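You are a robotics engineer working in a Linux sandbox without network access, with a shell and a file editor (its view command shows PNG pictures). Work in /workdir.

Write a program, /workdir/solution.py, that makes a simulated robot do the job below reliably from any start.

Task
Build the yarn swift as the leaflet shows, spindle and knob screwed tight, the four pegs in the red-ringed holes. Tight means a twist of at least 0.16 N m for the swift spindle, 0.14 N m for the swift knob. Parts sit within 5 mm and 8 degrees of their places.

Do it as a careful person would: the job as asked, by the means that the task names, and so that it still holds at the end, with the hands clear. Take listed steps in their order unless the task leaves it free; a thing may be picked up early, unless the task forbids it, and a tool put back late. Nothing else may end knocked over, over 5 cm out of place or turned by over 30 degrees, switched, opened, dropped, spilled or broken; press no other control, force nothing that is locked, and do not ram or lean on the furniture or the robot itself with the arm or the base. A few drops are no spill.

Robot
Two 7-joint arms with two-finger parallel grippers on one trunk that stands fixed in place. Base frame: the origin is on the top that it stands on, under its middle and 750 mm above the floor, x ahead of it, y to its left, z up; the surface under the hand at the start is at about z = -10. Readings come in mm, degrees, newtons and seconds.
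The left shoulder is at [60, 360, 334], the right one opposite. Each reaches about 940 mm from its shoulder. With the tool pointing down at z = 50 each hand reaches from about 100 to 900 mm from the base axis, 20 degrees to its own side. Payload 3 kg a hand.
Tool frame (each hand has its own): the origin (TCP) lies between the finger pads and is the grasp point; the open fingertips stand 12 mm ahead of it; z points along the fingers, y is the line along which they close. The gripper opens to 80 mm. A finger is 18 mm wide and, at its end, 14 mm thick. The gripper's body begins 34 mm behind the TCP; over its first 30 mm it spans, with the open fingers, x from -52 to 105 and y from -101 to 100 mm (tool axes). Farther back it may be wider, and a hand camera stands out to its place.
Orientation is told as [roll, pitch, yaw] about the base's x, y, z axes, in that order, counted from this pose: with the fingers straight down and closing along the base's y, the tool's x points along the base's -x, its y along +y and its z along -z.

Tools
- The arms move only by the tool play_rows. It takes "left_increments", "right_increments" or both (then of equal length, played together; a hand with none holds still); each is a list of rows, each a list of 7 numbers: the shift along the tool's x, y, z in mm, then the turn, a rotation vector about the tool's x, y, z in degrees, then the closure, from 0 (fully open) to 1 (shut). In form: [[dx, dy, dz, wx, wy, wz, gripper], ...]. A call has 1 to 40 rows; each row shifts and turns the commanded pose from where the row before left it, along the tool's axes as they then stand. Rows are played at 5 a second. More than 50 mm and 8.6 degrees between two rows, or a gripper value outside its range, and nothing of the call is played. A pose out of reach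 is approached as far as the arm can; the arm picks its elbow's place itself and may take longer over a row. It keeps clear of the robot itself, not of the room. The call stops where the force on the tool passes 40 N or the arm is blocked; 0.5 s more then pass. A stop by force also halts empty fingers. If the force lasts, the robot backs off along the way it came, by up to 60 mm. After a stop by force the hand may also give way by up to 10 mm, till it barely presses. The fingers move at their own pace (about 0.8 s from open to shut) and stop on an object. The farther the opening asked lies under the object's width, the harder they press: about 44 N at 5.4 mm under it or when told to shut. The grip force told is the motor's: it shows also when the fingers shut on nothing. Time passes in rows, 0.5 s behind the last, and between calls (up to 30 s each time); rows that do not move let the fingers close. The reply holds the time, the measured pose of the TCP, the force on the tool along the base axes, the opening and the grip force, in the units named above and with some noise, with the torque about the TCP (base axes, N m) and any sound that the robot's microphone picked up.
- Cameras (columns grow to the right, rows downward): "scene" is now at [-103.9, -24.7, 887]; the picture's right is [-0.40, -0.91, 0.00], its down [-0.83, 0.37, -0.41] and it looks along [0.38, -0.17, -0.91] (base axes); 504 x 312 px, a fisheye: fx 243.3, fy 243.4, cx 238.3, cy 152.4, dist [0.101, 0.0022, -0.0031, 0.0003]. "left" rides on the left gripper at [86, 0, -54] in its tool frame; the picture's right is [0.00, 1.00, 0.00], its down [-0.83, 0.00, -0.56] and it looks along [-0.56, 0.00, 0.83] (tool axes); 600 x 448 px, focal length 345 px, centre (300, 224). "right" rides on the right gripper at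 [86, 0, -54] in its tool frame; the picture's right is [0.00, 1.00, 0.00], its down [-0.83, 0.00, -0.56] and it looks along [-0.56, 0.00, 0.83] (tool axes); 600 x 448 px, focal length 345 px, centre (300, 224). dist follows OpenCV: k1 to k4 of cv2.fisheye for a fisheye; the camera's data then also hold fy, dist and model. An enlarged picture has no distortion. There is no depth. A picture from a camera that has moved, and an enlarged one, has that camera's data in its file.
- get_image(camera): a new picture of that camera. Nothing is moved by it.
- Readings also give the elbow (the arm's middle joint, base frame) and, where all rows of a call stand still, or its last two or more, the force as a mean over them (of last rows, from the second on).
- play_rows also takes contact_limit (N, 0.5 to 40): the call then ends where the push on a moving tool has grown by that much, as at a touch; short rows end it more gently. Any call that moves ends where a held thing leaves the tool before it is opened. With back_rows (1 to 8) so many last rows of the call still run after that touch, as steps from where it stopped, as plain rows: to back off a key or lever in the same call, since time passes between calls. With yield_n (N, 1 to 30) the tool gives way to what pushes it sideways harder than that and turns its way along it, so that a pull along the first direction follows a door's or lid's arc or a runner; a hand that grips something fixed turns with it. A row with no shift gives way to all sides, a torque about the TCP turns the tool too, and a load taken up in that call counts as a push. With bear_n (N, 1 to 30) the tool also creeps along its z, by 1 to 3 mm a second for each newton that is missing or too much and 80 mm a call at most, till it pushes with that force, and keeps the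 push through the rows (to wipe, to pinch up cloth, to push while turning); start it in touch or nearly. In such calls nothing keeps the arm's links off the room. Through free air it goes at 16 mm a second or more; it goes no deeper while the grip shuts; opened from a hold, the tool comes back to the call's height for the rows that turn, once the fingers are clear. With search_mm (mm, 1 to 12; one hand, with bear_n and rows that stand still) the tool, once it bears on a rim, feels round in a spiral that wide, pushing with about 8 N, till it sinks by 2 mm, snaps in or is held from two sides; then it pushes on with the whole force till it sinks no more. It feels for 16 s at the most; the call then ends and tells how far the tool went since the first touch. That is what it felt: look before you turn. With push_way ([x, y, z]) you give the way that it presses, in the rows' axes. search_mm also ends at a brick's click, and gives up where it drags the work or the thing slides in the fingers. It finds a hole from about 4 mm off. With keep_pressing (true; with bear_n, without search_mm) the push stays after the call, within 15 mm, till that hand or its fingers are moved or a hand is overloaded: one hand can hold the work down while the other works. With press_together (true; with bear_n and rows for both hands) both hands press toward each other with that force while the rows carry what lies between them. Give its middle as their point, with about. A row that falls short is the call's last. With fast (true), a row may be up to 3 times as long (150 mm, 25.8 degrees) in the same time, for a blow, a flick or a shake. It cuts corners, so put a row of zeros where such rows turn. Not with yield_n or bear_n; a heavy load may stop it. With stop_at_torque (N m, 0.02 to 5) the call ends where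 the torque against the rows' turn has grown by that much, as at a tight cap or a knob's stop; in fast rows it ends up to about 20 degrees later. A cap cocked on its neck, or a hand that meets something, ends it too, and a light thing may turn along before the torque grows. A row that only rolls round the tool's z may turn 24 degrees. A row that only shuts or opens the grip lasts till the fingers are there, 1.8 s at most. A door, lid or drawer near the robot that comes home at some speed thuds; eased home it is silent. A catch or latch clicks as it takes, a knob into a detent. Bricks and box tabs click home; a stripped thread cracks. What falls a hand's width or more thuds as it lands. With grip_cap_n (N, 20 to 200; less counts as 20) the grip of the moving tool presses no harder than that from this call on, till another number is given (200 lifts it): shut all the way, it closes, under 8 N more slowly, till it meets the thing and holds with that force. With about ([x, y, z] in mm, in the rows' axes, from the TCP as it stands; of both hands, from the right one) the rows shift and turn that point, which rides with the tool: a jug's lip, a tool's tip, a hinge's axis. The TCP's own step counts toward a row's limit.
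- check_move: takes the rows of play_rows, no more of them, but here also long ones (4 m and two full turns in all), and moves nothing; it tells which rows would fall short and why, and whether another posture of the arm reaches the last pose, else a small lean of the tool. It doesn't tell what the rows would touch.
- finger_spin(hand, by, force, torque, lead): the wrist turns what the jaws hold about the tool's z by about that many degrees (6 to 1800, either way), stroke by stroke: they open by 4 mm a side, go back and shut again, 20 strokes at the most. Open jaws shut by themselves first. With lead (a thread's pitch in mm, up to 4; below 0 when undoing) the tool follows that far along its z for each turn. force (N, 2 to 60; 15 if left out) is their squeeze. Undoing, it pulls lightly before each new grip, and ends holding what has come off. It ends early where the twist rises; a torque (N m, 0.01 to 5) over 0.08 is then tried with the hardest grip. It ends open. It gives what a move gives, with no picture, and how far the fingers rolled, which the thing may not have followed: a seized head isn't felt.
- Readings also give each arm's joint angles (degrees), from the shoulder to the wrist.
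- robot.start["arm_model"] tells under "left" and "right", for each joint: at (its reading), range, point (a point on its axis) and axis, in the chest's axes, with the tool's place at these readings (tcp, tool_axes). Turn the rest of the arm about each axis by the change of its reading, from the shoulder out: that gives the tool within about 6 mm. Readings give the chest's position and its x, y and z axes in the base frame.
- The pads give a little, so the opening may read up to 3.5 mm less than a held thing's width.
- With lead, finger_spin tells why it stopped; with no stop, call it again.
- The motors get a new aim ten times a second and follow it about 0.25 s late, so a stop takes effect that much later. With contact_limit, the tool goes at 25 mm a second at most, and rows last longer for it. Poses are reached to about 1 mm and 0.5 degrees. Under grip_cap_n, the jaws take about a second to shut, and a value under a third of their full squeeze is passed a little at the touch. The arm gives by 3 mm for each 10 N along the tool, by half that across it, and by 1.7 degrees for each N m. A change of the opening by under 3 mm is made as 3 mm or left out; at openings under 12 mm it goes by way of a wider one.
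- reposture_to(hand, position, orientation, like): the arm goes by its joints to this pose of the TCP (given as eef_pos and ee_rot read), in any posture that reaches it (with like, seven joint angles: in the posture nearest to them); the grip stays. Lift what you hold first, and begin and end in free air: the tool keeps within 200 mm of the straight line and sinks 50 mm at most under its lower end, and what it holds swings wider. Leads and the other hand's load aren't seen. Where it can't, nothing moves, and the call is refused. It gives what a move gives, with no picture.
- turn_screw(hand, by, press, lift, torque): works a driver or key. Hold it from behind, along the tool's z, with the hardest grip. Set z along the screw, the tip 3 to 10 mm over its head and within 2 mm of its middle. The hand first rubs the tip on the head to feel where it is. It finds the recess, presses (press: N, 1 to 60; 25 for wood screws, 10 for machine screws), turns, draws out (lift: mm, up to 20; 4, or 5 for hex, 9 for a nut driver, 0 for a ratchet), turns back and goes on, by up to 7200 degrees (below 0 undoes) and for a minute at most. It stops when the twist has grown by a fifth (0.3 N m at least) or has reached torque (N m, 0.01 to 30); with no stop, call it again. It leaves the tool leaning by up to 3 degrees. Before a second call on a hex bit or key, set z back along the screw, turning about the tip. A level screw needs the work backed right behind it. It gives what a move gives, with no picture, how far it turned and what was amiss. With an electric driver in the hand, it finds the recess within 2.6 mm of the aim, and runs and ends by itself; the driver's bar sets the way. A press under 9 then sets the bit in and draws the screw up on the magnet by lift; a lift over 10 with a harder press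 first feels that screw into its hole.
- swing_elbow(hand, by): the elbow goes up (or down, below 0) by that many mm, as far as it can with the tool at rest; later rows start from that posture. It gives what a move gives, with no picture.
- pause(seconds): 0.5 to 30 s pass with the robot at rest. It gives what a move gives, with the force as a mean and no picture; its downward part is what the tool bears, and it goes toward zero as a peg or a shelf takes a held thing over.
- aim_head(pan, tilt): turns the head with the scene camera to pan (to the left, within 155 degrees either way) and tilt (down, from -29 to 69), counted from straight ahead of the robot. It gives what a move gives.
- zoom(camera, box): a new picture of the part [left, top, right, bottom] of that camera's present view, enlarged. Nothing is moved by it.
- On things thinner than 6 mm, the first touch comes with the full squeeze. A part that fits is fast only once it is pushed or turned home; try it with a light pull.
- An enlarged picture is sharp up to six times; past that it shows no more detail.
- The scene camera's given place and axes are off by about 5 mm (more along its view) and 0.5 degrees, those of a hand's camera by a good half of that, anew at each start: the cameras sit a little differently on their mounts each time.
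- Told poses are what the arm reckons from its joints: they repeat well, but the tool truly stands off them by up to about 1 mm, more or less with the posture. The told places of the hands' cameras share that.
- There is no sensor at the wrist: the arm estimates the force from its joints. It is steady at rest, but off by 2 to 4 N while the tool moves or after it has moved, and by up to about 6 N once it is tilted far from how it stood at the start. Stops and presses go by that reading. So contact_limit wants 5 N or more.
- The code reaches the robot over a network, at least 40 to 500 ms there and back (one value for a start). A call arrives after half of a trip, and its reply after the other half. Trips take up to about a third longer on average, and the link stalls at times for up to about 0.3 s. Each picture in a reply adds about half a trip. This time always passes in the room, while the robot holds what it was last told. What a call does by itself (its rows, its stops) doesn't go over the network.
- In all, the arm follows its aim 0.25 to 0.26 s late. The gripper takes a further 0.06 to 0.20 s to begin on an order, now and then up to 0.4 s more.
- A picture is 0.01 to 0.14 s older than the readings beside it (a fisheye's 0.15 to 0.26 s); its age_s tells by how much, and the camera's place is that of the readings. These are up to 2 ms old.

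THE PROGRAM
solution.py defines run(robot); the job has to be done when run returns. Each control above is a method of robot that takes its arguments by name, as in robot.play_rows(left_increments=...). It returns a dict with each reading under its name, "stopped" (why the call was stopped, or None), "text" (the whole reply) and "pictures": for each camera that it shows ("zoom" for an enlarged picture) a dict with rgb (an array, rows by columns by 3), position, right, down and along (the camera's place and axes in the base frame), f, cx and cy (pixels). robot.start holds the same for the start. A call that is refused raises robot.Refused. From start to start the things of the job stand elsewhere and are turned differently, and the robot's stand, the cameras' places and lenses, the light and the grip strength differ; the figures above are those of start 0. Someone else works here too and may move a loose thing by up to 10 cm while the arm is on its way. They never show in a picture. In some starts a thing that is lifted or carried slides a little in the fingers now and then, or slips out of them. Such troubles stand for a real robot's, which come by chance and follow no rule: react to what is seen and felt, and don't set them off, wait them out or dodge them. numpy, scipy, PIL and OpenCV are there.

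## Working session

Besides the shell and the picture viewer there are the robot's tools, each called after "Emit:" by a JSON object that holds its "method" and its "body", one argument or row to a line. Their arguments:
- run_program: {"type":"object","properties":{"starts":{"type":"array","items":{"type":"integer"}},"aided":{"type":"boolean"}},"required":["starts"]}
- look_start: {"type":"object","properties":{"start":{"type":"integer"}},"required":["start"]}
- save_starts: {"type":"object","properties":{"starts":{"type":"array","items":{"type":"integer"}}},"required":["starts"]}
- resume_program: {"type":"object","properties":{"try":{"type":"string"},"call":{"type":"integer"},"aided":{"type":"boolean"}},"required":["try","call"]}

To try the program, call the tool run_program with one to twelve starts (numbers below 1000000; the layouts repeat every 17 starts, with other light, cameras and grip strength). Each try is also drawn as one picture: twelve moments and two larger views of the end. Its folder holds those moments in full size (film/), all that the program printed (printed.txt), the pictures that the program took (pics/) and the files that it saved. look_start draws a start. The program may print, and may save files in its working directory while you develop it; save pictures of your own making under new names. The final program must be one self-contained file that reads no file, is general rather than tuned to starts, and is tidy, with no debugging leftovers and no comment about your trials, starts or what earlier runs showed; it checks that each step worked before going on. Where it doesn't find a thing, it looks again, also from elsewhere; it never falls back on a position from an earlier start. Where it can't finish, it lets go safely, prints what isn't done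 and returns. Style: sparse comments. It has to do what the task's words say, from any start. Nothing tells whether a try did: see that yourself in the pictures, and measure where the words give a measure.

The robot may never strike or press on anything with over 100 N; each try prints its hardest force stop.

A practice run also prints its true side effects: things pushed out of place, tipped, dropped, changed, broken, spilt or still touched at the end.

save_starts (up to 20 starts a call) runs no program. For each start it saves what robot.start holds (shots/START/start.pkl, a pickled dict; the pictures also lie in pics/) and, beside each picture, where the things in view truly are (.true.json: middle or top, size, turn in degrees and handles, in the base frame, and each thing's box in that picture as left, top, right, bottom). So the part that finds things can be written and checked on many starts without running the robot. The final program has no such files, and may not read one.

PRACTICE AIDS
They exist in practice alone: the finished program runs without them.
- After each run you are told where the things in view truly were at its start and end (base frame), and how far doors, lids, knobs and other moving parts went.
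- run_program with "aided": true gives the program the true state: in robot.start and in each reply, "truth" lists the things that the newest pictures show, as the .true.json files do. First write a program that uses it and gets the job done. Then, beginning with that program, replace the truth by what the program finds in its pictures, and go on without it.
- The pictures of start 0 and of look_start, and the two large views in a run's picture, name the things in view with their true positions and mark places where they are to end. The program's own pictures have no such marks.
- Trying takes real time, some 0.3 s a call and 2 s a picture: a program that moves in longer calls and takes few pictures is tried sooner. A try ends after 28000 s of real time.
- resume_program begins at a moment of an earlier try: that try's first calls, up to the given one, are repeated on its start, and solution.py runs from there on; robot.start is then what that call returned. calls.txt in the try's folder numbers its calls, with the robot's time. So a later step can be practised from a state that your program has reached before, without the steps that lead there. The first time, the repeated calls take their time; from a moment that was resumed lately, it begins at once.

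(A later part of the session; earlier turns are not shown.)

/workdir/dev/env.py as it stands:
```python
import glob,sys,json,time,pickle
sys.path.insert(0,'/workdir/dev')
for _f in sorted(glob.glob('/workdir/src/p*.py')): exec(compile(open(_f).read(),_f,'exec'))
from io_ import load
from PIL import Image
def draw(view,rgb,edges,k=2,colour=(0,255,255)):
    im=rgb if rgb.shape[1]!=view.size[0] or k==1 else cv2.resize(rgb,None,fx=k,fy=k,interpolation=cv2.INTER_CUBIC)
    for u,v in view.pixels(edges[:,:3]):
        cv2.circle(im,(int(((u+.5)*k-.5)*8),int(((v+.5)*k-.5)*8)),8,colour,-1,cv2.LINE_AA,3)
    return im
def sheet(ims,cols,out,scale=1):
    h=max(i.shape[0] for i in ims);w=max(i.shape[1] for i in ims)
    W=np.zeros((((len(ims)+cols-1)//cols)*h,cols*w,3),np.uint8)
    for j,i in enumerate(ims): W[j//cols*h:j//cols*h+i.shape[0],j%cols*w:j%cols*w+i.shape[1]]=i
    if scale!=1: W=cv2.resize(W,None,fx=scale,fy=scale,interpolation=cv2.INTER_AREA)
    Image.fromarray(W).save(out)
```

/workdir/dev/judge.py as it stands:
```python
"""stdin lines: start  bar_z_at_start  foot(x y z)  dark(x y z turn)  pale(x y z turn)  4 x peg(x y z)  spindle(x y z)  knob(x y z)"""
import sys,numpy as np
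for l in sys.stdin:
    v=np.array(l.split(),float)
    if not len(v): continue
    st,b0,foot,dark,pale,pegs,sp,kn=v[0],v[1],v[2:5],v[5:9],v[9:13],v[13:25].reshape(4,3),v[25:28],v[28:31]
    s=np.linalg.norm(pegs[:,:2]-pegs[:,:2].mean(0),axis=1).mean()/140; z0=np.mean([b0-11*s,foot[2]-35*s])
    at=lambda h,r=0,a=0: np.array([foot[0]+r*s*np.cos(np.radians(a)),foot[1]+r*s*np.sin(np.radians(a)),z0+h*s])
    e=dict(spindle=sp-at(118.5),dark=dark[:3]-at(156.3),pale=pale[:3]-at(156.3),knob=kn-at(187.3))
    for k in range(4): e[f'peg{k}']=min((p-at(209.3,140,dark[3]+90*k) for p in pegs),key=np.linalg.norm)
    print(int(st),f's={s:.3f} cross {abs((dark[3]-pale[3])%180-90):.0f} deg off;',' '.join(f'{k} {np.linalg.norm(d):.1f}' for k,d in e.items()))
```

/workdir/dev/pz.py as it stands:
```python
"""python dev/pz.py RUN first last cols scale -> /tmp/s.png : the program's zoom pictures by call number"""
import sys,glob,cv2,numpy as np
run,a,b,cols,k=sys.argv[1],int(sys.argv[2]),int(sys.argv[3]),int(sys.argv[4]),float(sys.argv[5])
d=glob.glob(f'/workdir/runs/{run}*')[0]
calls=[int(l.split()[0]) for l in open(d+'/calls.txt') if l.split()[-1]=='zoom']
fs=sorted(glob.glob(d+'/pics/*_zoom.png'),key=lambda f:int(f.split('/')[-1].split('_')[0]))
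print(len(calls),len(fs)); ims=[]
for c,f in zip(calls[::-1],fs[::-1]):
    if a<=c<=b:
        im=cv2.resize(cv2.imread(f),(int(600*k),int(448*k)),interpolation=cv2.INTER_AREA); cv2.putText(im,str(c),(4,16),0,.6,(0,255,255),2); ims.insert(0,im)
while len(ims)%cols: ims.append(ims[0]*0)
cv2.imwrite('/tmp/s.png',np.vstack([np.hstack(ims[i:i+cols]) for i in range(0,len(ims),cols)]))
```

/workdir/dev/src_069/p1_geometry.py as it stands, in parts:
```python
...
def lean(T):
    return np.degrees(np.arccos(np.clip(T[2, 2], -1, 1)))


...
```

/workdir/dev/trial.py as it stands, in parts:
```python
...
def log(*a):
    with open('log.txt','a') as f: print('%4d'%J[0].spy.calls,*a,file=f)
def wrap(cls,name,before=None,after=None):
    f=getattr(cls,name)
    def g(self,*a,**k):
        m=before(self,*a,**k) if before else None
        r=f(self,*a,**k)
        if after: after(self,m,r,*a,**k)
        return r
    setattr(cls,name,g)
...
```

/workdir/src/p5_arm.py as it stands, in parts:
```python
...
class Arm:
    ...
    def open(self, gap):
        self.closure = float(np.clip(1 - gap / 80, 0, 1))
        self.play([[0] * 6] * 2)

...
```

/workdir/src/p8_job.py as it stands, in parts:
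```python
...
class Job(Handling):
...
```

Emit:
{"method": "run_program", "body": {
  "starts": [251,252,253,254,255,256]
}}

```text
start 251: the program ran to its end; ended at 1182 s after 648 calls; force stops 0; side effects: none; picture: runs/077_start251/film.png
truly, at the start (base frame, mm): limestone swift foot middle [387.0, 166.0, 26.0], turned -174.0 degrees; brass washer middle [400.0, 4.0, 17.0], turned -129.0 degrees; dark swift arm middle [443.0, 288.0, 3.0], turned -3.0 degrees; pale swift arm middle [467.0, 454.0, 3.0], turned 24.0 degrees; skein peg middle [338.0, -193.0, 52.0], turned -111.0 degrees; skein peg middle [322.0, -237.0, 52.0], turned -111.0 degrees; skein peg middle [305.0, -280.0, 52.0], turned -111.0 degrees; skein peg middle [289.0, -324.0, 52.0], turned -111.0 degrees; swift spindle middle [239.0, 91.0, 10.0], turned -132.0 degrees; swift knob middle [291.0, -112.0, 10.0], turned -115.0 degrees; leaflet middle [571.0, -220.0, 136.0], turned -90.0 degrees; peg block middle [314.0, -259.0, 3.0], turned -111.0 degrees; washer block middle [400.0, 4.0, 8.0], turned -129.0 degrees
truly, at the end (base frame, mm): limestone swift foot middle [387.0, 166.0, 26.0], turned -174.0 degrees; dark swift arm middle [386.0, 166.0, 139.0], turned 149.0 degrees; pale swift arm middle [387.0, 166.0, 139.0], turned 59.0 degrees; skein peg middle [276.0, 232.0, 189.0], turned -140.0 degrees; skein peg middle [322.0, 56.0, 189.0], turned 8.0 degrees; skein peg middle [497.0, 100.0, 189.0], turned -172.0 degrees; skein peg middle [453.0, 277.0, 189.0], turned -22.0 degrees; swift spindle middle [387.0, 166.0, 104.0], turned -94.0 degrees; swift knob middle [387.0, 166.0, 168.0], turned -57.0 degrees
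Trying again: the spindle has moved.
The spindle is tight: it withstands 0.39 N m.
Trying again: the pale arm slipped out.
The knob is tight: it withstands 0.28 N m.
The swift is built.

start 252: the program ran to its end; ended at 1152 s after 627 calls; force stops 0; side effects: none; picture: runs/077_start252/film.png
truly, at the start (base frame, mm): limestone swift foot middle [408.0, -63.0, 34.0], turned -21.0 degrees; brass washer middle [364.0, -263.0, 25.0], turned -89.0 degrees; dark swift arm middle [358.0, 92.0, 10.0], turned 4.0 degrees; pale swift arm middle [194.0, 163.0, 10.0], turned 179.0 degrees; skein peg middle [205.0, -288.0, 63.0], turned -68.0 degrees; skein peg middle [224.0, -336.0, 63.0], turned -68.0 degrees; skein peg middle [262.0, -430.0, 63.0], turned -68.0 degrees; swift spindle middle [470.0, -256.0, 17.0], turned -135.0 degrees; swift knob middle [122.0, -64.0, 17.0], turned -157.0 degrees; washer block middle [364.0, -263.0, 15.0], turned -89.0 degrees; peg block middle [233.0, -359.0, 9.0], turned -68.0 degrees; leaflet middle [668.0, -418.0, 141.0], turned -89.0 degrees
truly, at the end (base frame, mm): limestone swift foot middle [408.0, -63.0, 34.0], turned -21.0 degrees; dark swift arm middle [408.0, -62.0, 158.0], turned 61.0 degrees; pale swift arm middle [408.0, -62.0, 158.0], turned 151.0 degrees; skein peg middle [476.0, 61.0, 212.0], turned -158.0 degrees; skein peg middle [338.0, -186.0, 212.0], turned -159.0 degrees; skein peg middle [531.0, -132.0, 212.0], turned -8.0 degrees; skein peg middle [285.0, 7.0, 212.0], turned 21.0 degrees; swift spindle middle [408.0, -63.0, 119.0], turned 56.0 degrees; swift knob middle [408.0, -63.0, 189.0], turned -28.0 degrees
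The spindle is tight: it withstands 0.28 N m.
The knob is tight: it withstands 0.25 N m.
Trying again: the left arm found no way.
Trying again: the left hand did not get through.
Trying again: the left arm found no way.
Trying again: the left arm found no way.
The swift is built.

start 253: the program ran to its end; ended at 1138 s after 658 calls; force stops 0; side effects: none; picture: runs/077_start253/film.png
truly, at the start (base frame, mm): limestone swift foot middle [357.0, 243.0, 35.0], turned 98.0 degrees; brass washer middle [350.0, 65.0, 26.0], turned -93.0 degrees; dark swift arm middle [373.0, 382.0, 11.0], turned 5.0 degrees; pale swift arm middle [295.0, 516.0, 11.0], turned -179.0 degrees; skein peg middle [147.0, -7.0, 64.0], turned -79.0 degrees; skein peg middle [157.0, -58.0, 64.0], turned -79.0 degrees; skein peg middle [167.0, -108.0, 64.0], turned -79.0 degrees; skein peg middle [176.0, -159.0, 64.0], turned -79.0 degrees; swift spindle middle [361.0, -59.0, 18.0], turned -107.0 degrees; swift knob middle [196.0, 253.0, 18.0], turned 179.0 degrees; leaflet middle [621.0, -176.0, 126.0], turned -72.0 degrees; washer block middle [350.0, 65.0, 16.0], turned -93.0 degrees
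truly, at the end (base frame, mm): limestone swift foot middle [357.0, 243.0, 35.0], turned 98.0 degrees; dark swift arm middle [356.0, 242.0, 160.0], turned -28.0 degrees; pale swift arm middle [356.0, 242.0, 160.0], turned -118.0 degrees; skein peg middle [230.0, 308.0, 216.0], turned -105.0 degrees; skein peg middle [423.0, 368.0, 215.0], turned 106.0 degrees; skein peg middle [483.0, 175.0, 215.0], turned 163.0 degrees; skein peg middle [291.0, 117.0, 216.0], turned 74.0 degrees; swift spindle middle [357.0, 243.0, 122.0], turned 167.0 degrees; swift knob middle [357.0, 243.0, 192.0], turned -135.0 degrees
The spindle is tight: it withstands 0.25 N m.
The knob is tight: it withstands 0.25 N m.
The swift is built.

start 254: the program ran to its end; ended at 993 s after 625 calls; force stops 0; side effects: none; picture: runs/077_start254/film.png
truly, at the start (base frame, mm): limestone swift foot middle [351.0, 133.0, 32.0], turned 8.0 degrees; brass washer middle [272.0, -21.0, 24.0], turned -96.0 degrees; dark swift arm middle [367.0, 294.0, 9.0], turned -179.0 degrees; pale swift arm middle [455.0, 378.0, 9.0], turned -11.0 degrees; skein peg middle [264.0, -152.0, 60.0], turned -66.0 degrees; skein peg middle [284.0, -197.0, 60.0], turned -66.0 degrees; skein peg middle [304.0, -243.0, 60.0], turned -66.0 degrees; skein peg middle [324.0, -288.0, 60.0], turned -66.0 degrees; swift spindle middle [497.0, -72.0, 16.0], turned -52.0 degrees; swift knob middle [500.0, 80.0, 16.0], turned 65.0 degrees; leaflet middle [705.0, -119.0, 134.0], turned -102.0 degrees; peg block middle [294.0, -220.0, 8.0], turned -66.0 degrees
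truly, at the end (base frame, mm): limestone swift foot middle [351.0, 133.0, 32.0], turned 8.0 degrees; dark swift arm middle [351.0, 133.0, 153.0], turned -76.0 degrees; pale swift arm middle [351.0, 133.0, 153.0], turned 14.0 degrees; skein peg middle [216.0, 99.0, 205.0], turned 98.0 degrees; skein peg middle [386.0, 1.0, 206.0], turned -172.0 degrees; skein peg middle [484.0, 167.0, 205.0], turned 36.0 degrees; skein peg middle [317.0, 266.0, 206.0], turned -24.0 degrees; swift spindle middle [351.0, 133.0, 115.0], turned 137.0 degrees; swift knob middle [351.0, 133.0, 184.0], turned 15.0 degrees
The spindle is tight: it withstands 0.30 N m.
The knob is tight: it withstands 0.46 N m.
The swift is built.

start 255: the program ran to its end; ended at 1018 s after 649 calls; force stops 0; side effects: none; picture: runs/077_start255/film.png
truly, at the start (base frame, mm): limestone swift foot middle [281.0, -1.0, 27.0], turned 4.0 degrees; brass washer middle [466.0, -21.0, 18.0], turned -75.0 degrees; dark swift arm middle [333.0, 203.0, 2.0], turned 3.0 degrees; pale swift arm middle [382.0, 384.0, 2.0], turned 4.0 degrees; skein peg middle [278.0, -253.0, 57.0], turned -102.0 degrees; skein peg middle [267.0, -305.0, 57.0], turned -102.0 degrees; skein peg middle [255.0, -356.0, 57.0], turned -102.0 degrees; swift spindle middle [38.0, -211.0, 9.0], turned 63.0 degrees; swift knob middle [448.0, -295.0, 9.0], turned 8.0 degrees; washer block middle [466.0, -21.0, 7.0], turned -75.0 degrees; leaflet middle [663.0, -336.0, 127.0], turned -100.0 degrees; peg block middle [261.0, -331.0, 1.0], turned -102.0 degrees
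truly, at the end (base frame, mm): limestone swift foot middle [281.0, -1.0, 27.0], turned 4.0 degrees; dark swift arm middle [281.0, 0.0, 156.0], turned -135.0 degrees; pale swift arm middle [281.0, 0.0, 156.0], turned 135.0 degrees; skein peg middle [385.0, 103.0, 212.0], turned 120.0 degrees; skein peg middle [177.0, 104.0, 212.0], turned 63.0 degrees; skein peg middle [176.0, -104.0, 212.0], turned -90.0 degrees; skein peg middle [386.0, -105.0, 212.0], turned 0.0 degrees; swift spindle middle [281.0, -1.0, 116.0], turned -5.0 degrees; swift knob middle [281.0, -1.0, 189.0], turned 174.0 degrees
The spindle is tight: it withstands 0.22 N m.
The knob is tight: it withstands 0.26 N m.
The swift is built.

start 256: the program ran to its end; ended at 1173 s after 680 calls; force stops 0; side effects: none; picture: runs/077_start256/film.png
truly, at the start (base frame, mm): limestone swift foot middle [408.0, 264.0, 25.0], turned 91.0 degrees; brass washer middle [413.0, 108.0, 17.0], turned -70.0 degrees; dark swift arm middle [335.0, 427.0, 3.0], turned 13.0 degrees; pale swift arm middle [185.0, 520.0, 3.0], turned 0.0 degrees; skein peg middle [141.0, -7.0, 51.0], turned -86.0 degrees; skein peg middle [145.0, -53.0, 51.0], turned -86.0 degrees; skein peg middle [148.0, -100.0, 51.0], turned -86.0 degrees; skein peg middle [152.0, -146.0, 51.0], turned -86.0 degrees; swift spindle middle [387.0, -139.0, 10.0], turned 60.0 degrees; swift knob middle [234.0, 188.0, 10.0], turned 67.0 degrees; leaflet middle [658.0, 146.0, 119.0], turned -82.0 degrees; washer block middle [413.0, 108.0, 8.0], turned -70.0 degrees
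truly, at the end (base frame, mm): limestone swift foot middle [408.0, 263.0, 25.0], turned 90.0 degrees; dark swift arm middle [407.0, 263.0, 138.0], turned -31.0 degrees; pale swift arm middle [407.0, 263.0, 138.0], turned 59.0 degrees; skein peg middle [298.0, 329.0, 188.0], turned -148.0 degrees; skein peg middle [475.0, 374.0, 187.0], turned -178.0 degrees; skein peg middle [341.0, 154.0, 187.0], turned 33.0 degrees; skein peg middle [517.0, 197.0, 187.0], turned 62.0 degrees; swift spindle middle [408.0, 263.0, 103.0], turned -46.0 degrees; swift knob middle [408.0, 263.0, 167.0], turned -46.0 degrees
The spindle is tight: it withstands 0.47 N m.
Trying again: the left arm found no way.
Trying again: the left arm found no way.
The knob is tight: it withstands 0.21 N m.
The swift is built.
```

```bash
cd /workdir && python dev/judge.py <<'EOF'
251 3 387 166 26 386 166 139 149 387 166 139 59 276 232 189 322 56 189 497 100 189 453 277 189 387 166 104 387 166 168
252 10 408 -63 34 408 -62 158 61 408 -62 158 151 476 61 212 338 -186 212 531 -132 212 285 7 212 408 -63 119 408 -63 189
253 11 357 243 35 356 242 160 -28 356 242 160 -118 230 308 216 423 368 215 483 175 215 291 117 216 357 243 122 357 243 192
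254 9 351 133 32 351 133 153 -76 351 133 153 14 216 99 205 386 1 206 484 167 205 317 266 206 351 133 115 351 133 184
255 2 281 -1 27 281 0 156 -135 281 0 156 135 385 103 212 177 104 212 176 -104 212 386 -105 212 281 -1 116 281 -1 189
256 3 408 263 25 407 263 138 -31 407 263 138 59 298 329 188 475 374 187 341 154 187 517 197 187 408 263 103 408 263 167
EOF
```

```text
251 s=0.918 cross 0 deg off; spindle 1.8 dark 2.3 pale 2.1 knob 2.6 peg0 3.5 peg1 3.6 peg2 3.4 peg3 3.5
252 s=1.010 cross 0 deg off; spindle 0.6 dark 1.7 pale 1.7 knob 1.1 peg0 2.0 peg1 2.5 peg2 2.5 peg3 2.0
253 s=1.017 cross 0 deg off; spindle 1.9 dark 2.0 pale 2.0 knob 1.9 peg0 2.8 peg1 2.8 peg2 4.2 peg3 3.7
254 s=0.983 cross 0 deg off; spindle 0.6 dark 1.5 pale 1.5 knob 2.0 peg0 3.3 peg1 1.7 peg2 2.6 peg3 2.2
255 s=1.053 cross 0 deg off; spindle 0.9 dark 1.5 pale 1.5 knob 1.5 peg0 2.0 peg1 1.5 peg2 1.4 peg3 1.5
256 s=0.917 cross 0 deg off; spindle 1.5 dark 2.1 pale 2.1 knob 2.4 peg0 2.4 peg1 2.6 peg2 3.2 peg3 2.6
```

Emit:
{"method": "run_program", "body": {
  "starts": [257,258,259,260,261,262]
}}

```text
start 257: the program ran to its end; ended at 1117 s after 711 calls; force stops 0; side effects: none; picture: runs/078_start257/film.png
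truly, at the start (base frame, mm): limestone swift foot middle [361.0, 22.0, 30.0], turned 120.0 degrees; brass washer middle [178.0, -97.0, 21.0], turned -131.0 degrees; dark swift arm middle [410.0, 174.0, 6.0], turned -40.0 degrees; pale swift arm middle [428.0, 384.0, 6.0], turned 169.0 degrees; skein peg middle [69.0, -130.0, 58.0], turned -136.0 degrees; skein peg middle [34.0, -165.0, 58.0], turned -136.0 degrees; skein peg middle [-2.0, -200.0, 58.0], turned -136.0 degrees; skein peg middle [-37.0, -234.0, 58.0], turned -136.0 degrees; swift spindle middle [165.0, 43.0, 13.0], turned -135.0 degrees; swift knob middle [129.0, -208.0, 13.0], turned -165.0 degrees; leaflet middle [289.0, -412.0, 136.0], turned -123.0 degrees
truly, at the end (base frame, mm): limestone swift foot middle [361.0, 22.0, 30.0], turned 120.0 degrees; brass washer middle [361.0, 22.0, 137.0], turned -102.0 degrees; dark swift arm middle [361.0, 22.0, 150.0], turned -104.0 degrees; pale swift arm middle [361.0, 22.0, 150.0], turned 166.0 degrees; skein peg middle [394.0, 154.0, 203.0], turned 62.0 degrees; skein peg middle [229.0, 55.0, 203.0], turned -119.0 degrees; skein peg middle [328.0, -111.0, 203.0], turned 120.0 degrees; skein peg middle [493.0, -11.0, 203.0], turned 90.0 degrees; swift spindle middle [361.0, 22.0, 113.0], turned 144.0 degrees; swift knob middle [361.0, 22.0, 181.0], turned -88.0 degrees
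The spindle is tight: it withstands 0.28 N m.
The knob is tight: it withstands 0.19 N m.
The swift is built.

start 258: the program ran to its end; ended at 1289 s after 834 calls; force stops 0; side effects: none; picture: runs/078_start258/film.png
truly, at the start (base frame, mm): limestone swift foot middle [357.0, 127.0, 28.0], turned 87.0 degrees; brass washer middle [272.0, -65.0, 20.0], turned -77.0 degrees; dark swift arm middle [319.0, 285.0, 6.0], turned -174.0 degrees; pale swift arm middle [368.0, 454.0, 6.0], turned 175.0 degrees; skein peg middle [90.0, -72.0, 54.0], turned -57.0 degrees; skein peg middle [116.0, -111.0, 54.0], turned -57.0 degrees; skein peg middle [141.0, -150.0, 54.0], turned -57.0 degrees; skein peg middle [167.0, -189.0, 54.0], turned -57.0 degrees; swift spindle middle [382.0, -141.0, 12.0], turned -79.0 degrees; swift knob middle [281.0, -147.0, 12.0], turned 67.0 degrees; leaflet middle [671.0, -177.0, 122.0], turned -104.0 degrees; washer block middle [272.0, -65.0, 10.0], turned -77.0 degrees
truly, at the end (base frame, mm): limestone swift foot middle [356.0, 129.0, 28.0], turned 85.0 degrees; dark swift arm middle [356.0, 129.0, 141.0], turned 164.0 degrees; pale swift arm middle [356.0, 129.0, 141.0], turned 74.0 degrees; skein peg middle [390.0, 251.0, 191.0], turned 145.0 degrees; skein peg middle [320.0, 3.0, 190.0], turned -13.0 degrees; skein peg middle [479.0, 94.0, 190.0], turned 164.0 degrees; skein peg middle [232.0, 162.0, 191.0], turned -10.0 degrees; swift spindle middle [356.0, 129.0, 106.0], turned -134.0 degrees; swift knob middle [356.0, 129.0, 170.0], turned -14.0 degrees
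Trying again: the spindle slipped out.
Trying again: the spindle slipped out.
The spindle is tight: it withstands 0.23 N m.
The knob is tight: it withstands 0.19 N m.
Trying again: the peg has moved.
Trying again: the peg slipped out.
The swift is built.

start 259: the program ran to its end; ended at 1119 s after 637 calls; force stops 0; side effects: none; picture: runs/078_start259/film.png
truly, at the start (base frame, mm): limestone swift foot middle [198.0, 162.0, 32.0], turned 159.0 degrees; brass washer middle [432.0, 9.0, 23.0], turned -58.0 degrees; dark swift arm middle [354.0, 406.0, 7.0], turned 173.0 degrees; pale swift arm middle [479.0, 548.0, 7.0], turned -177.0 degrees; skein peg middle [264.0, -20.0, 63.0], turned -85.0 degrees; skein peg middle [268.0, -74.0, 63.0], turned -85.0 degrees; skein peg middle [273.0, -128.0, 63.0], turned -85.0 degrees; skein peg middle [278.0, -182.0, 63.0], turned -85.0 degrees; swift spindle middle [405.0, -155.0, 14.0], turned -107.0 degrees; swift knob middle [188.0, -2.0, 14.0], turned -47.0 degrees; leaflet middle [688.0, -143.0, 126.0], turned -78.0 degrees; washer block middle [432.0, 9.0, 12.0], turned -58.0 degrees
truly, at the end (base frame, mm): limestone swift foot middle [198.0, 161.0, 32.0], turned 159.0 degrees; dark swift arm middle [198.0, 162.0, 164.0], turned 75.0 degrees; pale swift arm middle [198.0, 162.0, 164.0], turned 165.0 degrees; skein peg middle [238.0, 306.0, 222.0], turned -71.0 degrees; skein peg middle [53.0, 202.0, 221.0], turned -163.0 degrees; skein peg middle [158.0, 18.0, 221.0], turned -101.0 degrees; skein peg middle [343.0, 122.0, 221.0], turned 18.0 degrees; swift spindle middle [198.0, 161.0, 123.0], turned -134.0 degrees; swift knob middle [198.0, 161.0, 197.0], turned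 36.0 degrees
The spindle is tight: it withstands 0.27 N m.
The knob is tight: it withstands 0.22 N m.
The swift is built.

start 260: the program ran to its end; ended at 1229 s after 751 calls; force stops 0; side effects: none; picture: runs/078_start260/film.png
truly, at the start (base frame, mm): limestone swift foot middle [386.0, 263.0, 30.0], turned -108.0 degrees; brass washer middle [450.0, 87.0, 21.0], turned -113.0 degrees; dark swift arm middle [333.0, 411.0, 5.0], turned 5.0 degrees; pale swift arm middle [383.0, 562.0, 5.0], turned 20.0 degrees; skein peg middle [160.0, 39.0, 59.0], turned -104.0 degrees; skein peg middle [147.0, -11.0, 59.0], turned -104.0 degrees; skein peg middle [135.0, -61.0, 59.0], turned -104.0 degrees; skein peg middle [122.0, -111.0, 59.0], turned -104.0 degrees; swift spindle middle [438.0, -66.0, 13.0], turned 91.0 degrees; swift knob middle [241.0, 192.0, 13.0], turned -5.0 degrees; leaflet middle [664.0, 66.0, 122.0], turned -79.0 degrees; washer block middle [450.0, 87.0, 11.0], turned -113.0 degrees
truly, at the end (base frame, mm): limestone swift foot middle [386.0, 263.0, 30.0], turned -108.0 degrees; dark swift arm middle [385.0, 264.0, 154.0], turned -121.0 degrees; pale swift arm middle [386.0, 264.0, 154.0], turned -31.0 degrees; skein peg middle [265.0, 336.0, 209.0], turned 158.0 degrees; skein peg middle [459.0, 386.0, 209.0], turned 133.0 degrees; skein peg middle [315.0, 143.0, 209.0], turned 165.0 degrees; skein peg middle [507.0, 191.0, 209.0], turned -15.0 degrees; swift spindle middle [386.0, 263.0, 116.0], turned -79.0 degrees; swift knob middle [386.0, 263.0, 186.0], turned -173.0 degrees
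The spindle is tight: it withstands 0.24 N m.
The knob is tight: it withstands 0.17 N m.
The swift is built.

start 261: the program ran to its end; ended at 1146 s after 674 calls; force stops 0; side effects: none; picture: runs/078_start261/film.png
truly, at the start (base frame, mm): limestone swift foot middle [259.0, -221.0, 28.0], turned 83.0 degrees; brass washer middle [385.0, -436.0, 20.0], turned -90.0 degrees; dark swift arm middle [359.0, -64.0, 5.0], turned 8.0 degrees; pale swift arm middle [251.0, 56.0, 5.0], turned -167.0 degrees; skein peg middle [277.0, -528.0, 56.0], turned -119.0 degrees; skein peg middle [253.0, -572.0, 56.0], turned -119.0 degrees; skein peg middle [229.0, -615.0, 56.0], turned -119.0 degrees; skein peg middle [205.0, -659.0, 56.0], turned -119.0 degrees; swift spindle middle [453.0, -250.0, 12.0], turned 175.0 degrees; swift knob middle [448.0, -554.0, 12.0], turned -109.0 degrees; peg block middle [241.0, -593.0, 4.0], turned -119.0 degrees; leaflet middle [721.0, -360.0, 133.0], turned -81.0 degrees
truly, at the end (base frame, mm): limestone swift foot middle [258.0, -221.0, 28.0], turned 83.0 degrees; brass washer middle [258.0, -220.0, 136.0], turned -59.0 degrees; dark swift arm middle [259.0, -220.0, 149.0], turned -179.0 degrees; pale swift arm middle [258.0, -220.0, 149.0], turned 91.0 degrees; skein peg middle [261.0, -358.0, 202.0], turned -87.0 degrees; skein peg middle [120.0, -223.0, 202.0], turned 0.0 degrees; skein peg middle [257.0, -83.0, 202.0], turned 32.0 degrees; skein peg middle [394.0, -218.0, 202.0], turned 30.0 degrees; swift spindle middle [258.0, -221.0, 111.0], turned -118.0 degrees; swift knob middle [258.0, -221.0, 180.0], turned -157.0 degrees
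The spindle is tight: it withstands 0.25 N m.
The knob is tight: it withstands 0.20 N m.
Trying again: the peg is not seen where it was.
The swift is built.

start 262: the program ran to its end; ended at 1614 s after 814 calls; force stops 0; side effects: none; picture: runs/078_start262/film.png
truly, at the start (base frame, mm): limestone swift foot middle [171.0, 53.0, 30.0], turned 6.0 degrees; brass washer middle [440.0, 65.0, 21.0], turned -124.0 degrees; dark swift arm middle [420.0, 254.0, 5.0], turned -4.0 degrees; pale swift arm middle [405.0, 406.0, 5.0], turned 22.0 degrees; skein peg middle [214.0, -151.0, 60.0], turned -96.0 degrees; skein peg middle [208.0, -204.0, 60.0], turned -96.0 degrees; skein peg middle [202.0, -256.0, 60.0], turned -96.0 degrees; skein peg middle [196.0, -308.0, 60.0], turned -96.0 degrees; swift spindle middle [440.0, -122.0, 12.0], turned -88.0 degrees; swift knob middle [442.0, -262.0, 12.0], turned -101.0 degrees; leaflet middle [626.0, -53.0, 120.0], turned -81.0 degrees; washer block middle [440.0, 65.0, 10.0], turned -124.0 degrees
truly, at the end (base frame, mm): limestone swift foot middle [171.0, 53.0, 30.0], turned 6.0 degrees; dark swift arm middle [170.0, 53.0, 158.0], turned -31.0 degrees; pale swift arm middle [170.0, 53.0, 158.0], turned -121.0 degrees; skein peg middle [46.0, 128.0, 214.0], turned 142.0 degrees; skein peg middle [95.0, -73.0, 214.0], turned -65.0 degrees; skein peg middle [296.0, -24.0, 214.0], turned -5.0 degrees; skein peg middle [246.0, 177.0, 214.0], turned -158.0 degrees; swift spindle middle [171.0, 53.0, 118.0], turned 159.0 degrees; swift knob middle [171.0, 53.0, 190.0], turned 96.0 degrees
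The spindle is tight: it withstands 0.21 N m.
Trying again: the knob cannot be reached.
Trying again: the knob cannot be reached.
Trying again: the knob cannot be reached.
Trying again: the knob cannot be reached.
Trying again: the knob cannot be reached.
Trying again: the knob cannot be taken.
Trying again: the knob cannot be reached.
Trying again: the knob cannot be reached.
Trying again: the knob cannot be reached.
Trying again: the knob cannot be reached.
Trying again: the knob cannot be reached.
Trying again: the knob cannot be taken.
Trying again: the dark arm slipped out.
Trying again: the knob slipped out.
The knob is tight: it withstands 0.24 N m.
The swift is built.
```

```bash
cd /workdir && python dev/judge.py <<'EOF'
257 6 361 22 30 361 22 150 -104 361 22 150 166 394 154 203 229 55 203 328 -111 203 493 -11 203 361 22 113 361 22 181
258 6 356 129 28 356 129 141 164 356 129 141 74 390 251 191 320 3 190 479 94 190 232 162 191 356 129 106 356 129 170
259 7 198 161 32 198 162 164 75 198 162 164 165 238 306 222 53 202 221 158 18 221 343 122 221 198 161 123 198 161 197
260 5 386 263 30 385 264 154 -121 386 264 154 -31 265 336 209 459 386 209 315 143 209 507 191 209 386 263 116 386 263 186
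261 5 258 -221 28 259 -220 149 -179 258 -220 149 91 261 -358 202 120 -223 202 257 -83 202 394 -218 202 258 -221 111 258 -221 180
262 5 171 53 30 170 53 158 -31 170 53 158 -121 46 128 214 95 -73 214 296 -24 214 246 177 214 171 53 118 171 53 190
EOF
python dev/pz.py 078_start262 265 560 10 .25; sed -n 265,400p runs/078_start262/calls.txt | awk '{printf "%s:%d:%s ", $1,$2,substr($4,1,1)} END{print ""}' | fold -w 220
```

```text
257 s=0.974 cross 0 deg off; spindle 2.0 dark 2.2 pale 2.2 knob 3.0 peg0 3.7 peg1 3.6 peg2 3.6 peg3 3.6
258 s=0.918 cross 0 deg off; spindle 1.4 dark 1.7 pale 1.7 knob 2.2 peg0 3.9 peg1 3.3 peg2 2.1 peg3 3.7
259 s=1.071 cross 0 deg off; spindle 1.2 dark 2.0 pale 2.0 knob 1.5 peg0 3.2 peg1 3.0 peg2 2.9 peg3 2.0
260 s=1.008 cross 0 deg off; spindle 2.2 dark 2.5 pale 2.3 knob 2.9 peg0 4.2 peg1 3.7 peg2 4.2 peg3 3.7
261 s=0.981 cross 0 deg off; spindle 0.9 dark 2.3 pale 2.1 knob 2.4 peg0 3.0 peg1 2.9 peg2 3.2 peg3 3.2
262 s=1.044 cross 0 deg off; spindle 0.8 dark 1.7 pale 1.7 knob 1.0 peg0 2.7 peg1 2.4 peg2 2.0 peg3 2.2
191 191
265:485:p 266:487:p 267:488:p 268:490:p 269:493:p 270:494:p 271:496:p 272:497:p 273:498:p 274:499:p 275:501:p 276:503:p 277:504:p 278:507:p 279:511:r 280:512:p 281:512:z 282:519:p 283:520:z 284:521:p 285:523:p 286:524:p 
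287:526:p 288:527:p 289:528:p 290:530:p 291:532:p 292:535:p 293:535:z 294:538:r 295:539:p 296:539:z 297:540:z 298:542:p 299:542:z 300:543:z 301:545:p 302:547:p 303:548:p 304:555:p 305:557:p 306:557:z 307:560:p 308:562:p 
309:595:r 310:599:r 311:600:p 312:600:z 313:607:r 314:609:r 315:610:p 316:610:z 317:611:z 318:616:r 319:618:r 320:619:r 321:620:p 322:623:r 323:625:r 324:627:r 325:629:p 326:629:z 327:629:z 328:633:z 329:666:r 330:667:p 
331:667:z 332:674:r 333:675:p 334:675:z 335:676:z 336:680:z 337:682:r 338:683:p 339:683:z 340:684:z 341:689:r 342:691:r 343:692:p 344:693:a 345:694:g 346:694:z 347:695:z 348:695:z 349:696:z 350:696:z 351:697:z 352:698:z 
353:707:r 354:709:r 355:710:p 356:710:z 357:711:z 358:714:z 359:746:p 360:748:r 361:750:r 362:751:p 363:754:r 364:755:r 365:757:r 366:758:p 367:759:z 368:766:p 369:766:z 370:767:p 371:769:p 372:770:p 373:772:p 374:773:p 
375:775:p 376:777:p 377:778:p 378:781:p 379:783:p 380:785:p 381:790:r 382:791:p 383:791:z 384:803:r 385:804:p 386:805:z 387:837:p 388:838:r 389:839:p 390:840:z 391:847:p 392:847:z 393:848:p 394:850:p 395:851:p 396:853:p 
397:854:p 398:856:p 399:858:p 400:859:p 
```

View /tmp/s.png

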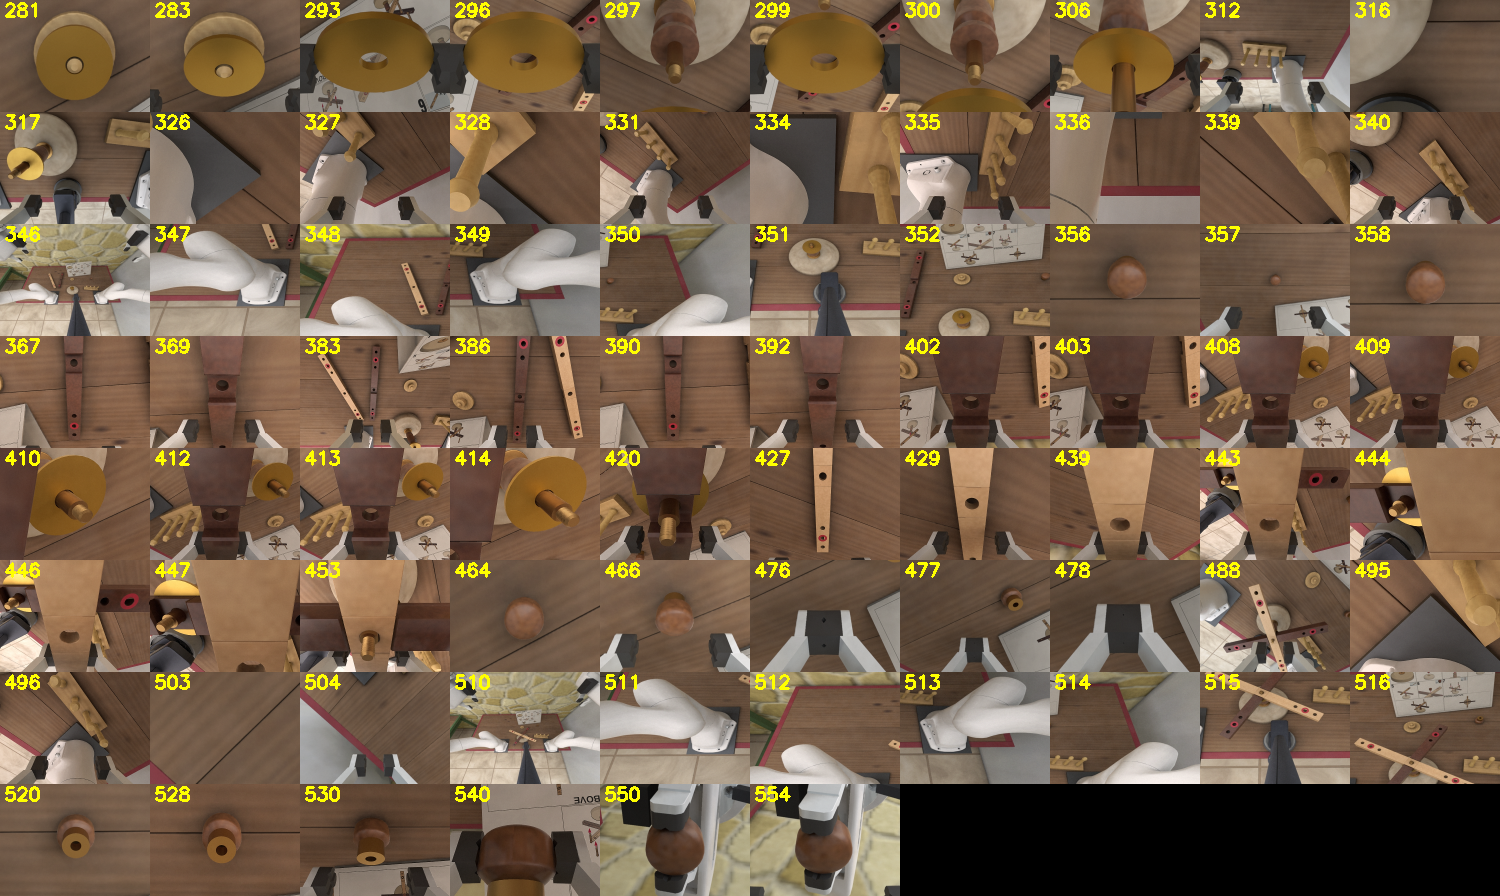

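```bash
cd /workdir && cat > solution.py <<'EOF'
exec(open('/workdir/dev/trial.py').read())
def add(self,kind): raise Halt
Job.add=add
EOF
cat dev/findtest.py | head -50
```

```text
exec(open('/workdir/dev/env.py').read()); exec(open('/workdir/dev/aid.py').read())
for run in sys.argv[1:]:
    r=Replay(run); c=r.cell(); v=c.overview(); n=int(run.split('start')[1]); true,s=true_things(layout(n)); c.scale=s
    c.table=[t for t in true if t.kind=='foot'][0].spot[2]; print(run,round(s,3))
    for kind,k in (('leaflet',1),('foot',1),('pale arm',1),('dark arm',1),('washer',1),('spindle',1),('peg',4),('knob',1)):
        t=time.time(); F=c.candidates(v,kind,RESTS[kind][0],c.solids(),scale=1. if kind in('leaflet','foot') else None,count=12 if k>1 else 8); t=time.time()-t
        err=lambda f:min([norm((f.middle-u.middle)[:2]) for u in true if u.kind[-3:]==kind[-3:]]+[999])
        print('  ',kind,'%.1fs'%t,' '.join('%.2f(%.0f)'%(f.score,err(f)) for f in F[:k+3]))
        c.things+=F[:k]
```

Emit:
{"method": "run_program", "body": {
  "starts": [262],
  "aided": true
}}

```text
start 262: the program ran to its end; ended at 440 s after 220 calls; force stops 0; side effects: none; picture: runs/079_start262/film.png
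truly, at the start (base frame, mm): limestone swift foot middle [171.0, 53.0, 30.0], turned 6.0 degrees; brass washer middle [440.0, 65.0, 21.0], turned -124.0 degrees; dark swift arm middle [420.0, 254.0, 5.0], turned -4.0 degrees; pale swift arm middle [405.0, 406.0, 5.0], turned 22.0 degrees; skein peg middle [214.0, -151.0, 60.0], turned -96.0 degrees; skein peg middle [208.0, -204.0, 60.0], turned -96.0 degrees; skein peg middle [202.0, -256.0, 60.0], turned -96.0 degrees; skein peg middle [196.0, -308.0, 60.0], turned -96.0 degrees; swift spindle middle [440.0, -122.0, 12.0], turned -88.0 degrees; swift knob middle [442.0, -262.0, 12.0], turned -101.0 degrees; leaflet middle [626.0, -53.0, 120.0], turned -81.0 degrees; washer block middle [440.0, 65.0, 10.0], turned -124.0 degrees
truly, at the end (base frame, mm): limestone swift foot middle [171.0, 53.0, 30.0], turned 6.0 degrees; brass washer middle [440.0, 65.0, 21.0], turned -124.0 degrees; dark swift arm middle [420.0, 254.0, 5.0], turned -4.0 degrees; pale swift arm middle [405.0, 406.0, 5.0], turned 22.0 degrees; skein peg middle [214.0, -151.0, 60.0], turned -96.0 degrees; skein peg middle [208.0, -204.0, 60.0], turned -96.0 degrees; skein peg middle [202.0, -256.0, 60.0], turned -96.0 degrees; skein peg middle [196.0, -308.0, 60.0], turned -96.0 degrees; swift spindle middle [440.0, -122.0, 12.0], turned -88.0 degrees; swift knob middle [442.0, -262.0, 12.0], turned -101.0 degrees; peg block middle [205.0, -230.0, 4.0], turned -96.0 degrees; washer block middle [440.0, 65.0, 10.0], turned -124.0 degrees; leaflet middle [626.0, -53.0, 120.0], turned -81.0 degrees
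```

```bash
cd /workdir && cp dev/solution_077.py solution.py; R=$(ls runs | tail -1); cut -c1-110 runs/$R/log.txt; python dev/pz.py $R 40 140 8 .33
```

```text
  36  cal left [171.2  53.2  -6.3] 1.050 0.80
  59  cal right [171.7  53.   -6.4] 1.051 0.81
  59 orient -6.4 1.05 [171.7  53.   -6.4] [array([-1.4,  2.9,  5. ,  0.4,  3.9, -4.1]), array([1. , 1.3, 0.4, 
  87  track r spindle True 0.62>0.67 [ 440.3 -122.4   12.5] [ 0.1  0.4 -0. ]
  90  track r washer on block True 0.55>0.84 [439.9  64.9   8.2] [-0.9 -1.4 -0.2]
  93  track r dark arm True 0.73>0.79 [420.9 254.    5.1] [ 2.5 -0.4 -0.1]
 101  track l pale arm True 0.67>0.83 [406.  406.1   5. ] [ 4.   0.9 -0.1]
 108  track l knob False 0.61>0.61 [ 446.9 -263.2   12.6] [0. 0. 0.]
 118  track l knob False 0.37>0.37 [ 218.  -151.8   12.5] [0. 0. 0.]
 132  track l knob False 0.46>0.46 [778.5 203.8  10.6] [0. 0. 0.]
 141  track r knob False 0.47>0.47 [29.1 73.3 13.6] [0. 0. 0.]
 145  track r knob False 0.41>0.41 [197.5 -81.6  13.6] [0. 0. 0.]
 150  track r knob False 0.44>0.44 [293.6 445.9  13.6] [0. 0. 0.]
 158  track l knob False 0.44>0.44 [488.4 487.6  13.6] [0. 0. 0.]
 164  track l knob False 0.52>0.52 [491.5  19.1  13.6] [0. 0. 0.]
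 170  track l knob False 0.52>0.52 [ 154.  -243.    10.6] [0. 0. 0.]
 178  track r knob False 0.48>0.48 [ 271.9 -553.9   10.6] [0. 0. 0.]
 189  track l knob False 0.51>0.51 [778.6 680.3  10.6] [0. 0. 0.]
 194  track l knob False 0.48>0.48 [772.3 587.1  10.6] [0. 0. 0.]
 199  track l knob False 0.49>0.49 [380.9 213.4  13.6] [0. 0. 0.]
 203  track l knob False 0.47>0.47 [416.4 168.7  13.6] [0. 0. 0.]
 207  track l peg in block True 0.71>0.72 [ 197.7 -308.    68.4] [-2.5  2.5  0.2]
 211  track l peg in block True 0.63>0.70 [ 203.4 -256.    68.3] [ 0.3 -0.6  0.1]
 215  track l peg in block True 0.63>0.79 [ 208.6 -204.    68.2] [-0.3 -0.5 -0. ]
 219  track l peg in block True 0.70>0.76 [ 214.6 -151.7   68.2] [ 0.4  0.  -0. ]
78 78
```

View /tmp/s.png

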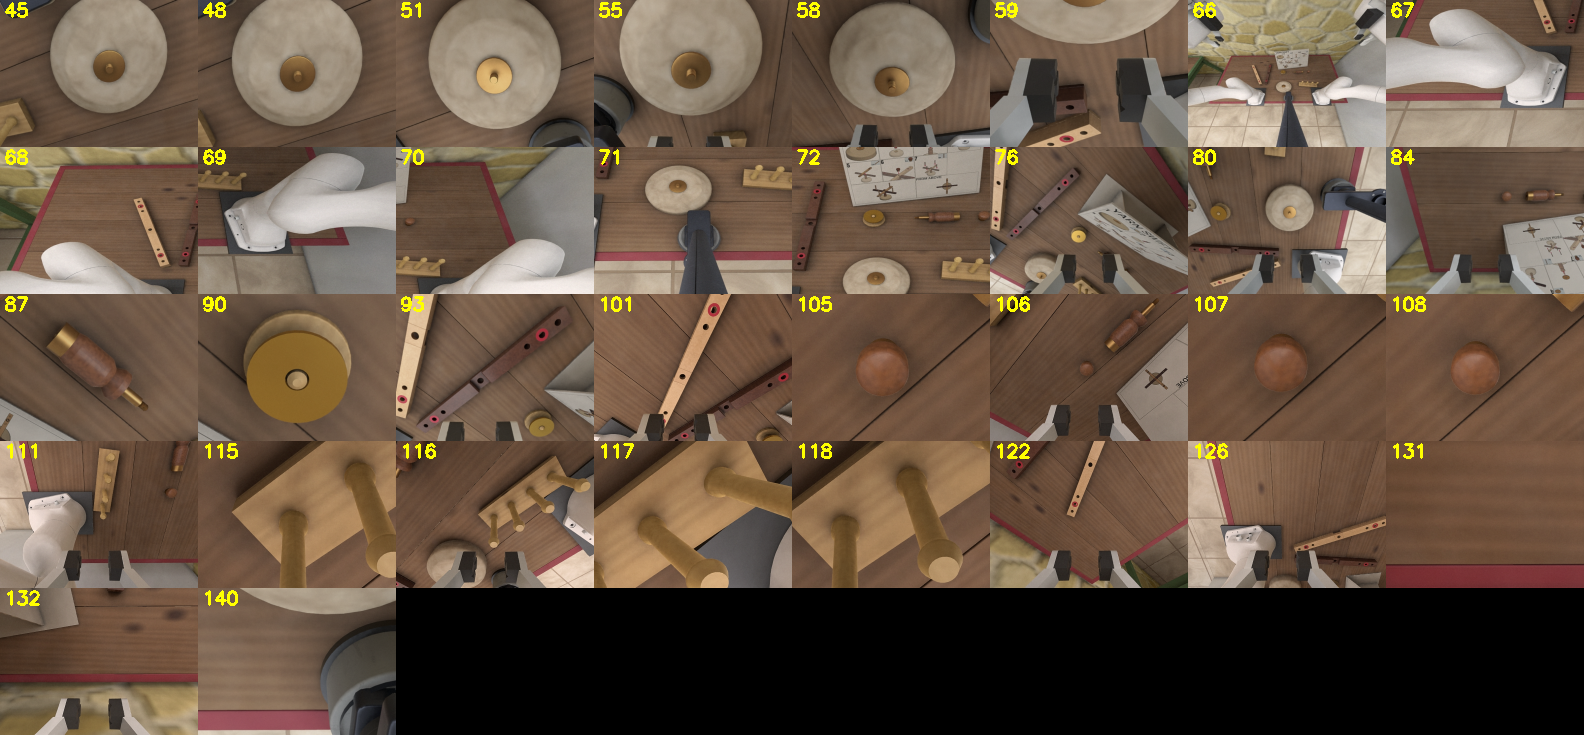

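```bash
cd /workdir && cat >> dev/trial.py <<'EOF'
def _refined(s,m,r,v,t,solids,reach):
    if reach==7:
        log('  close',t.form,'%.2f>%.2f'%(t.score,r.score),r.middle,'moved %.1f lean %.0f'%(norm(r.middle-t.middle),lean(r.pose)))
wrap(Job,'refine',None,_refined)
EOF
cat > solution.py <<'EOF'
exec(open('/workdir/dev/trial.py').read())
N=[0]
def add(self,kind):
    N[0]+=1
    if N[0]>1: raise Halt
Job.add=add
EOF
```

```text
(no output)
```

Emit:
{"method": "run_program", "body": {
  "starts": [262],
  "aided": true
}}

```text
start 262: the program ran to its end; ended at 228 s after 128 calls; force stops 0; side effects: none; picture: runs/080_start262/film.png
truly, at the start (base frame, mm): limestone swift foot middle [171.0, 53.0, 30.0], turned 6.0 degrees; brass washer middle [440.0, 65.0, 21.0], turned -124.0 degrees; dark swift arm middle [420.0, 254.0, 5.0], turned -4.0 degrees; pale swift arm middle [405.0, 406.0, 5.0], turned 22.0 degrees; skein peg middle [214.0, -151.0, 60.0], turned -96.0 degrees; skein peg middle [208.0, -204.0, 60.0], turned -96.0 degrees; skein peg middle [202.0, -256.0, 60.0], turned -96.0 degrees; skein peg middle [196.0, -308.0, 60.0], turned -96.0 degrees; swift spindle middle [440.0, -122.0, 12.0], turned -88.0 degrees; swift knob middle [442.0, -262.0, 12.0], turned -101.0 degrees; leaflet middle [626.0, -53.0, 120.0], turned -81.0 degrees; washer block middle [440.0, 65.0, 10.0], turned -124.0 degrees
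truly, at the end (base frame, mm): limestone swift foot middle [171.0, 53.0, 30.0], turned 6.0 degrees; brass washer middle [440.0, 65.0, 21.0], turned -124.0 degrees; dark swift arm middle [420.0, 254.0, 5.0], turned -4.0 degrees; pale swift arm middle [405.0, 406.0, 5.0], turned 22.0 degrees; skein peg middle [214.0, -151.0, 60.0], turned -96.0 degrees; skein peg middle [208.0, -204.0, 60.0], turned -96.0 degrees; skein peg middle [202.0, -256.0, 60.0], turned -96.0 degrees; skein peg middle [196.0, -308.0, 60.0], turned -96.0 degrees; swift spindle middle [440.0, -122.0, 12.0], turned -88.0 degrees; swift knob middle [442.0, -262.0, 12.0], turned -101.0 degrees; peg block middle [205.0, -230.0, 4.0], turned -96.0 degrees; washer block middle [440.0, 65.0, 10.0], turned -124.0 degrees; leaflet middle [626.0, -53.0, 120.0], turned -81.0 degrees
```

```bash
cd /workdir && cp dev/solution_077.py solution.py; R=$(ls runs | tail -1); grep "knob" runs/$R/log.txt | cut -c1-84 | sed 's/track . knob \(False\|True\).*/-> \1/' | tr -s ' '
```

```text
 110 close knob 0.58>0.28 [ 448.9 -266.3 12.2] moved 3.1 lean 0
 112 close knob 0.68>0.72 [ 443.3 -260.9 12.8] moved 0.5 lean 0
 112 -> True
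```

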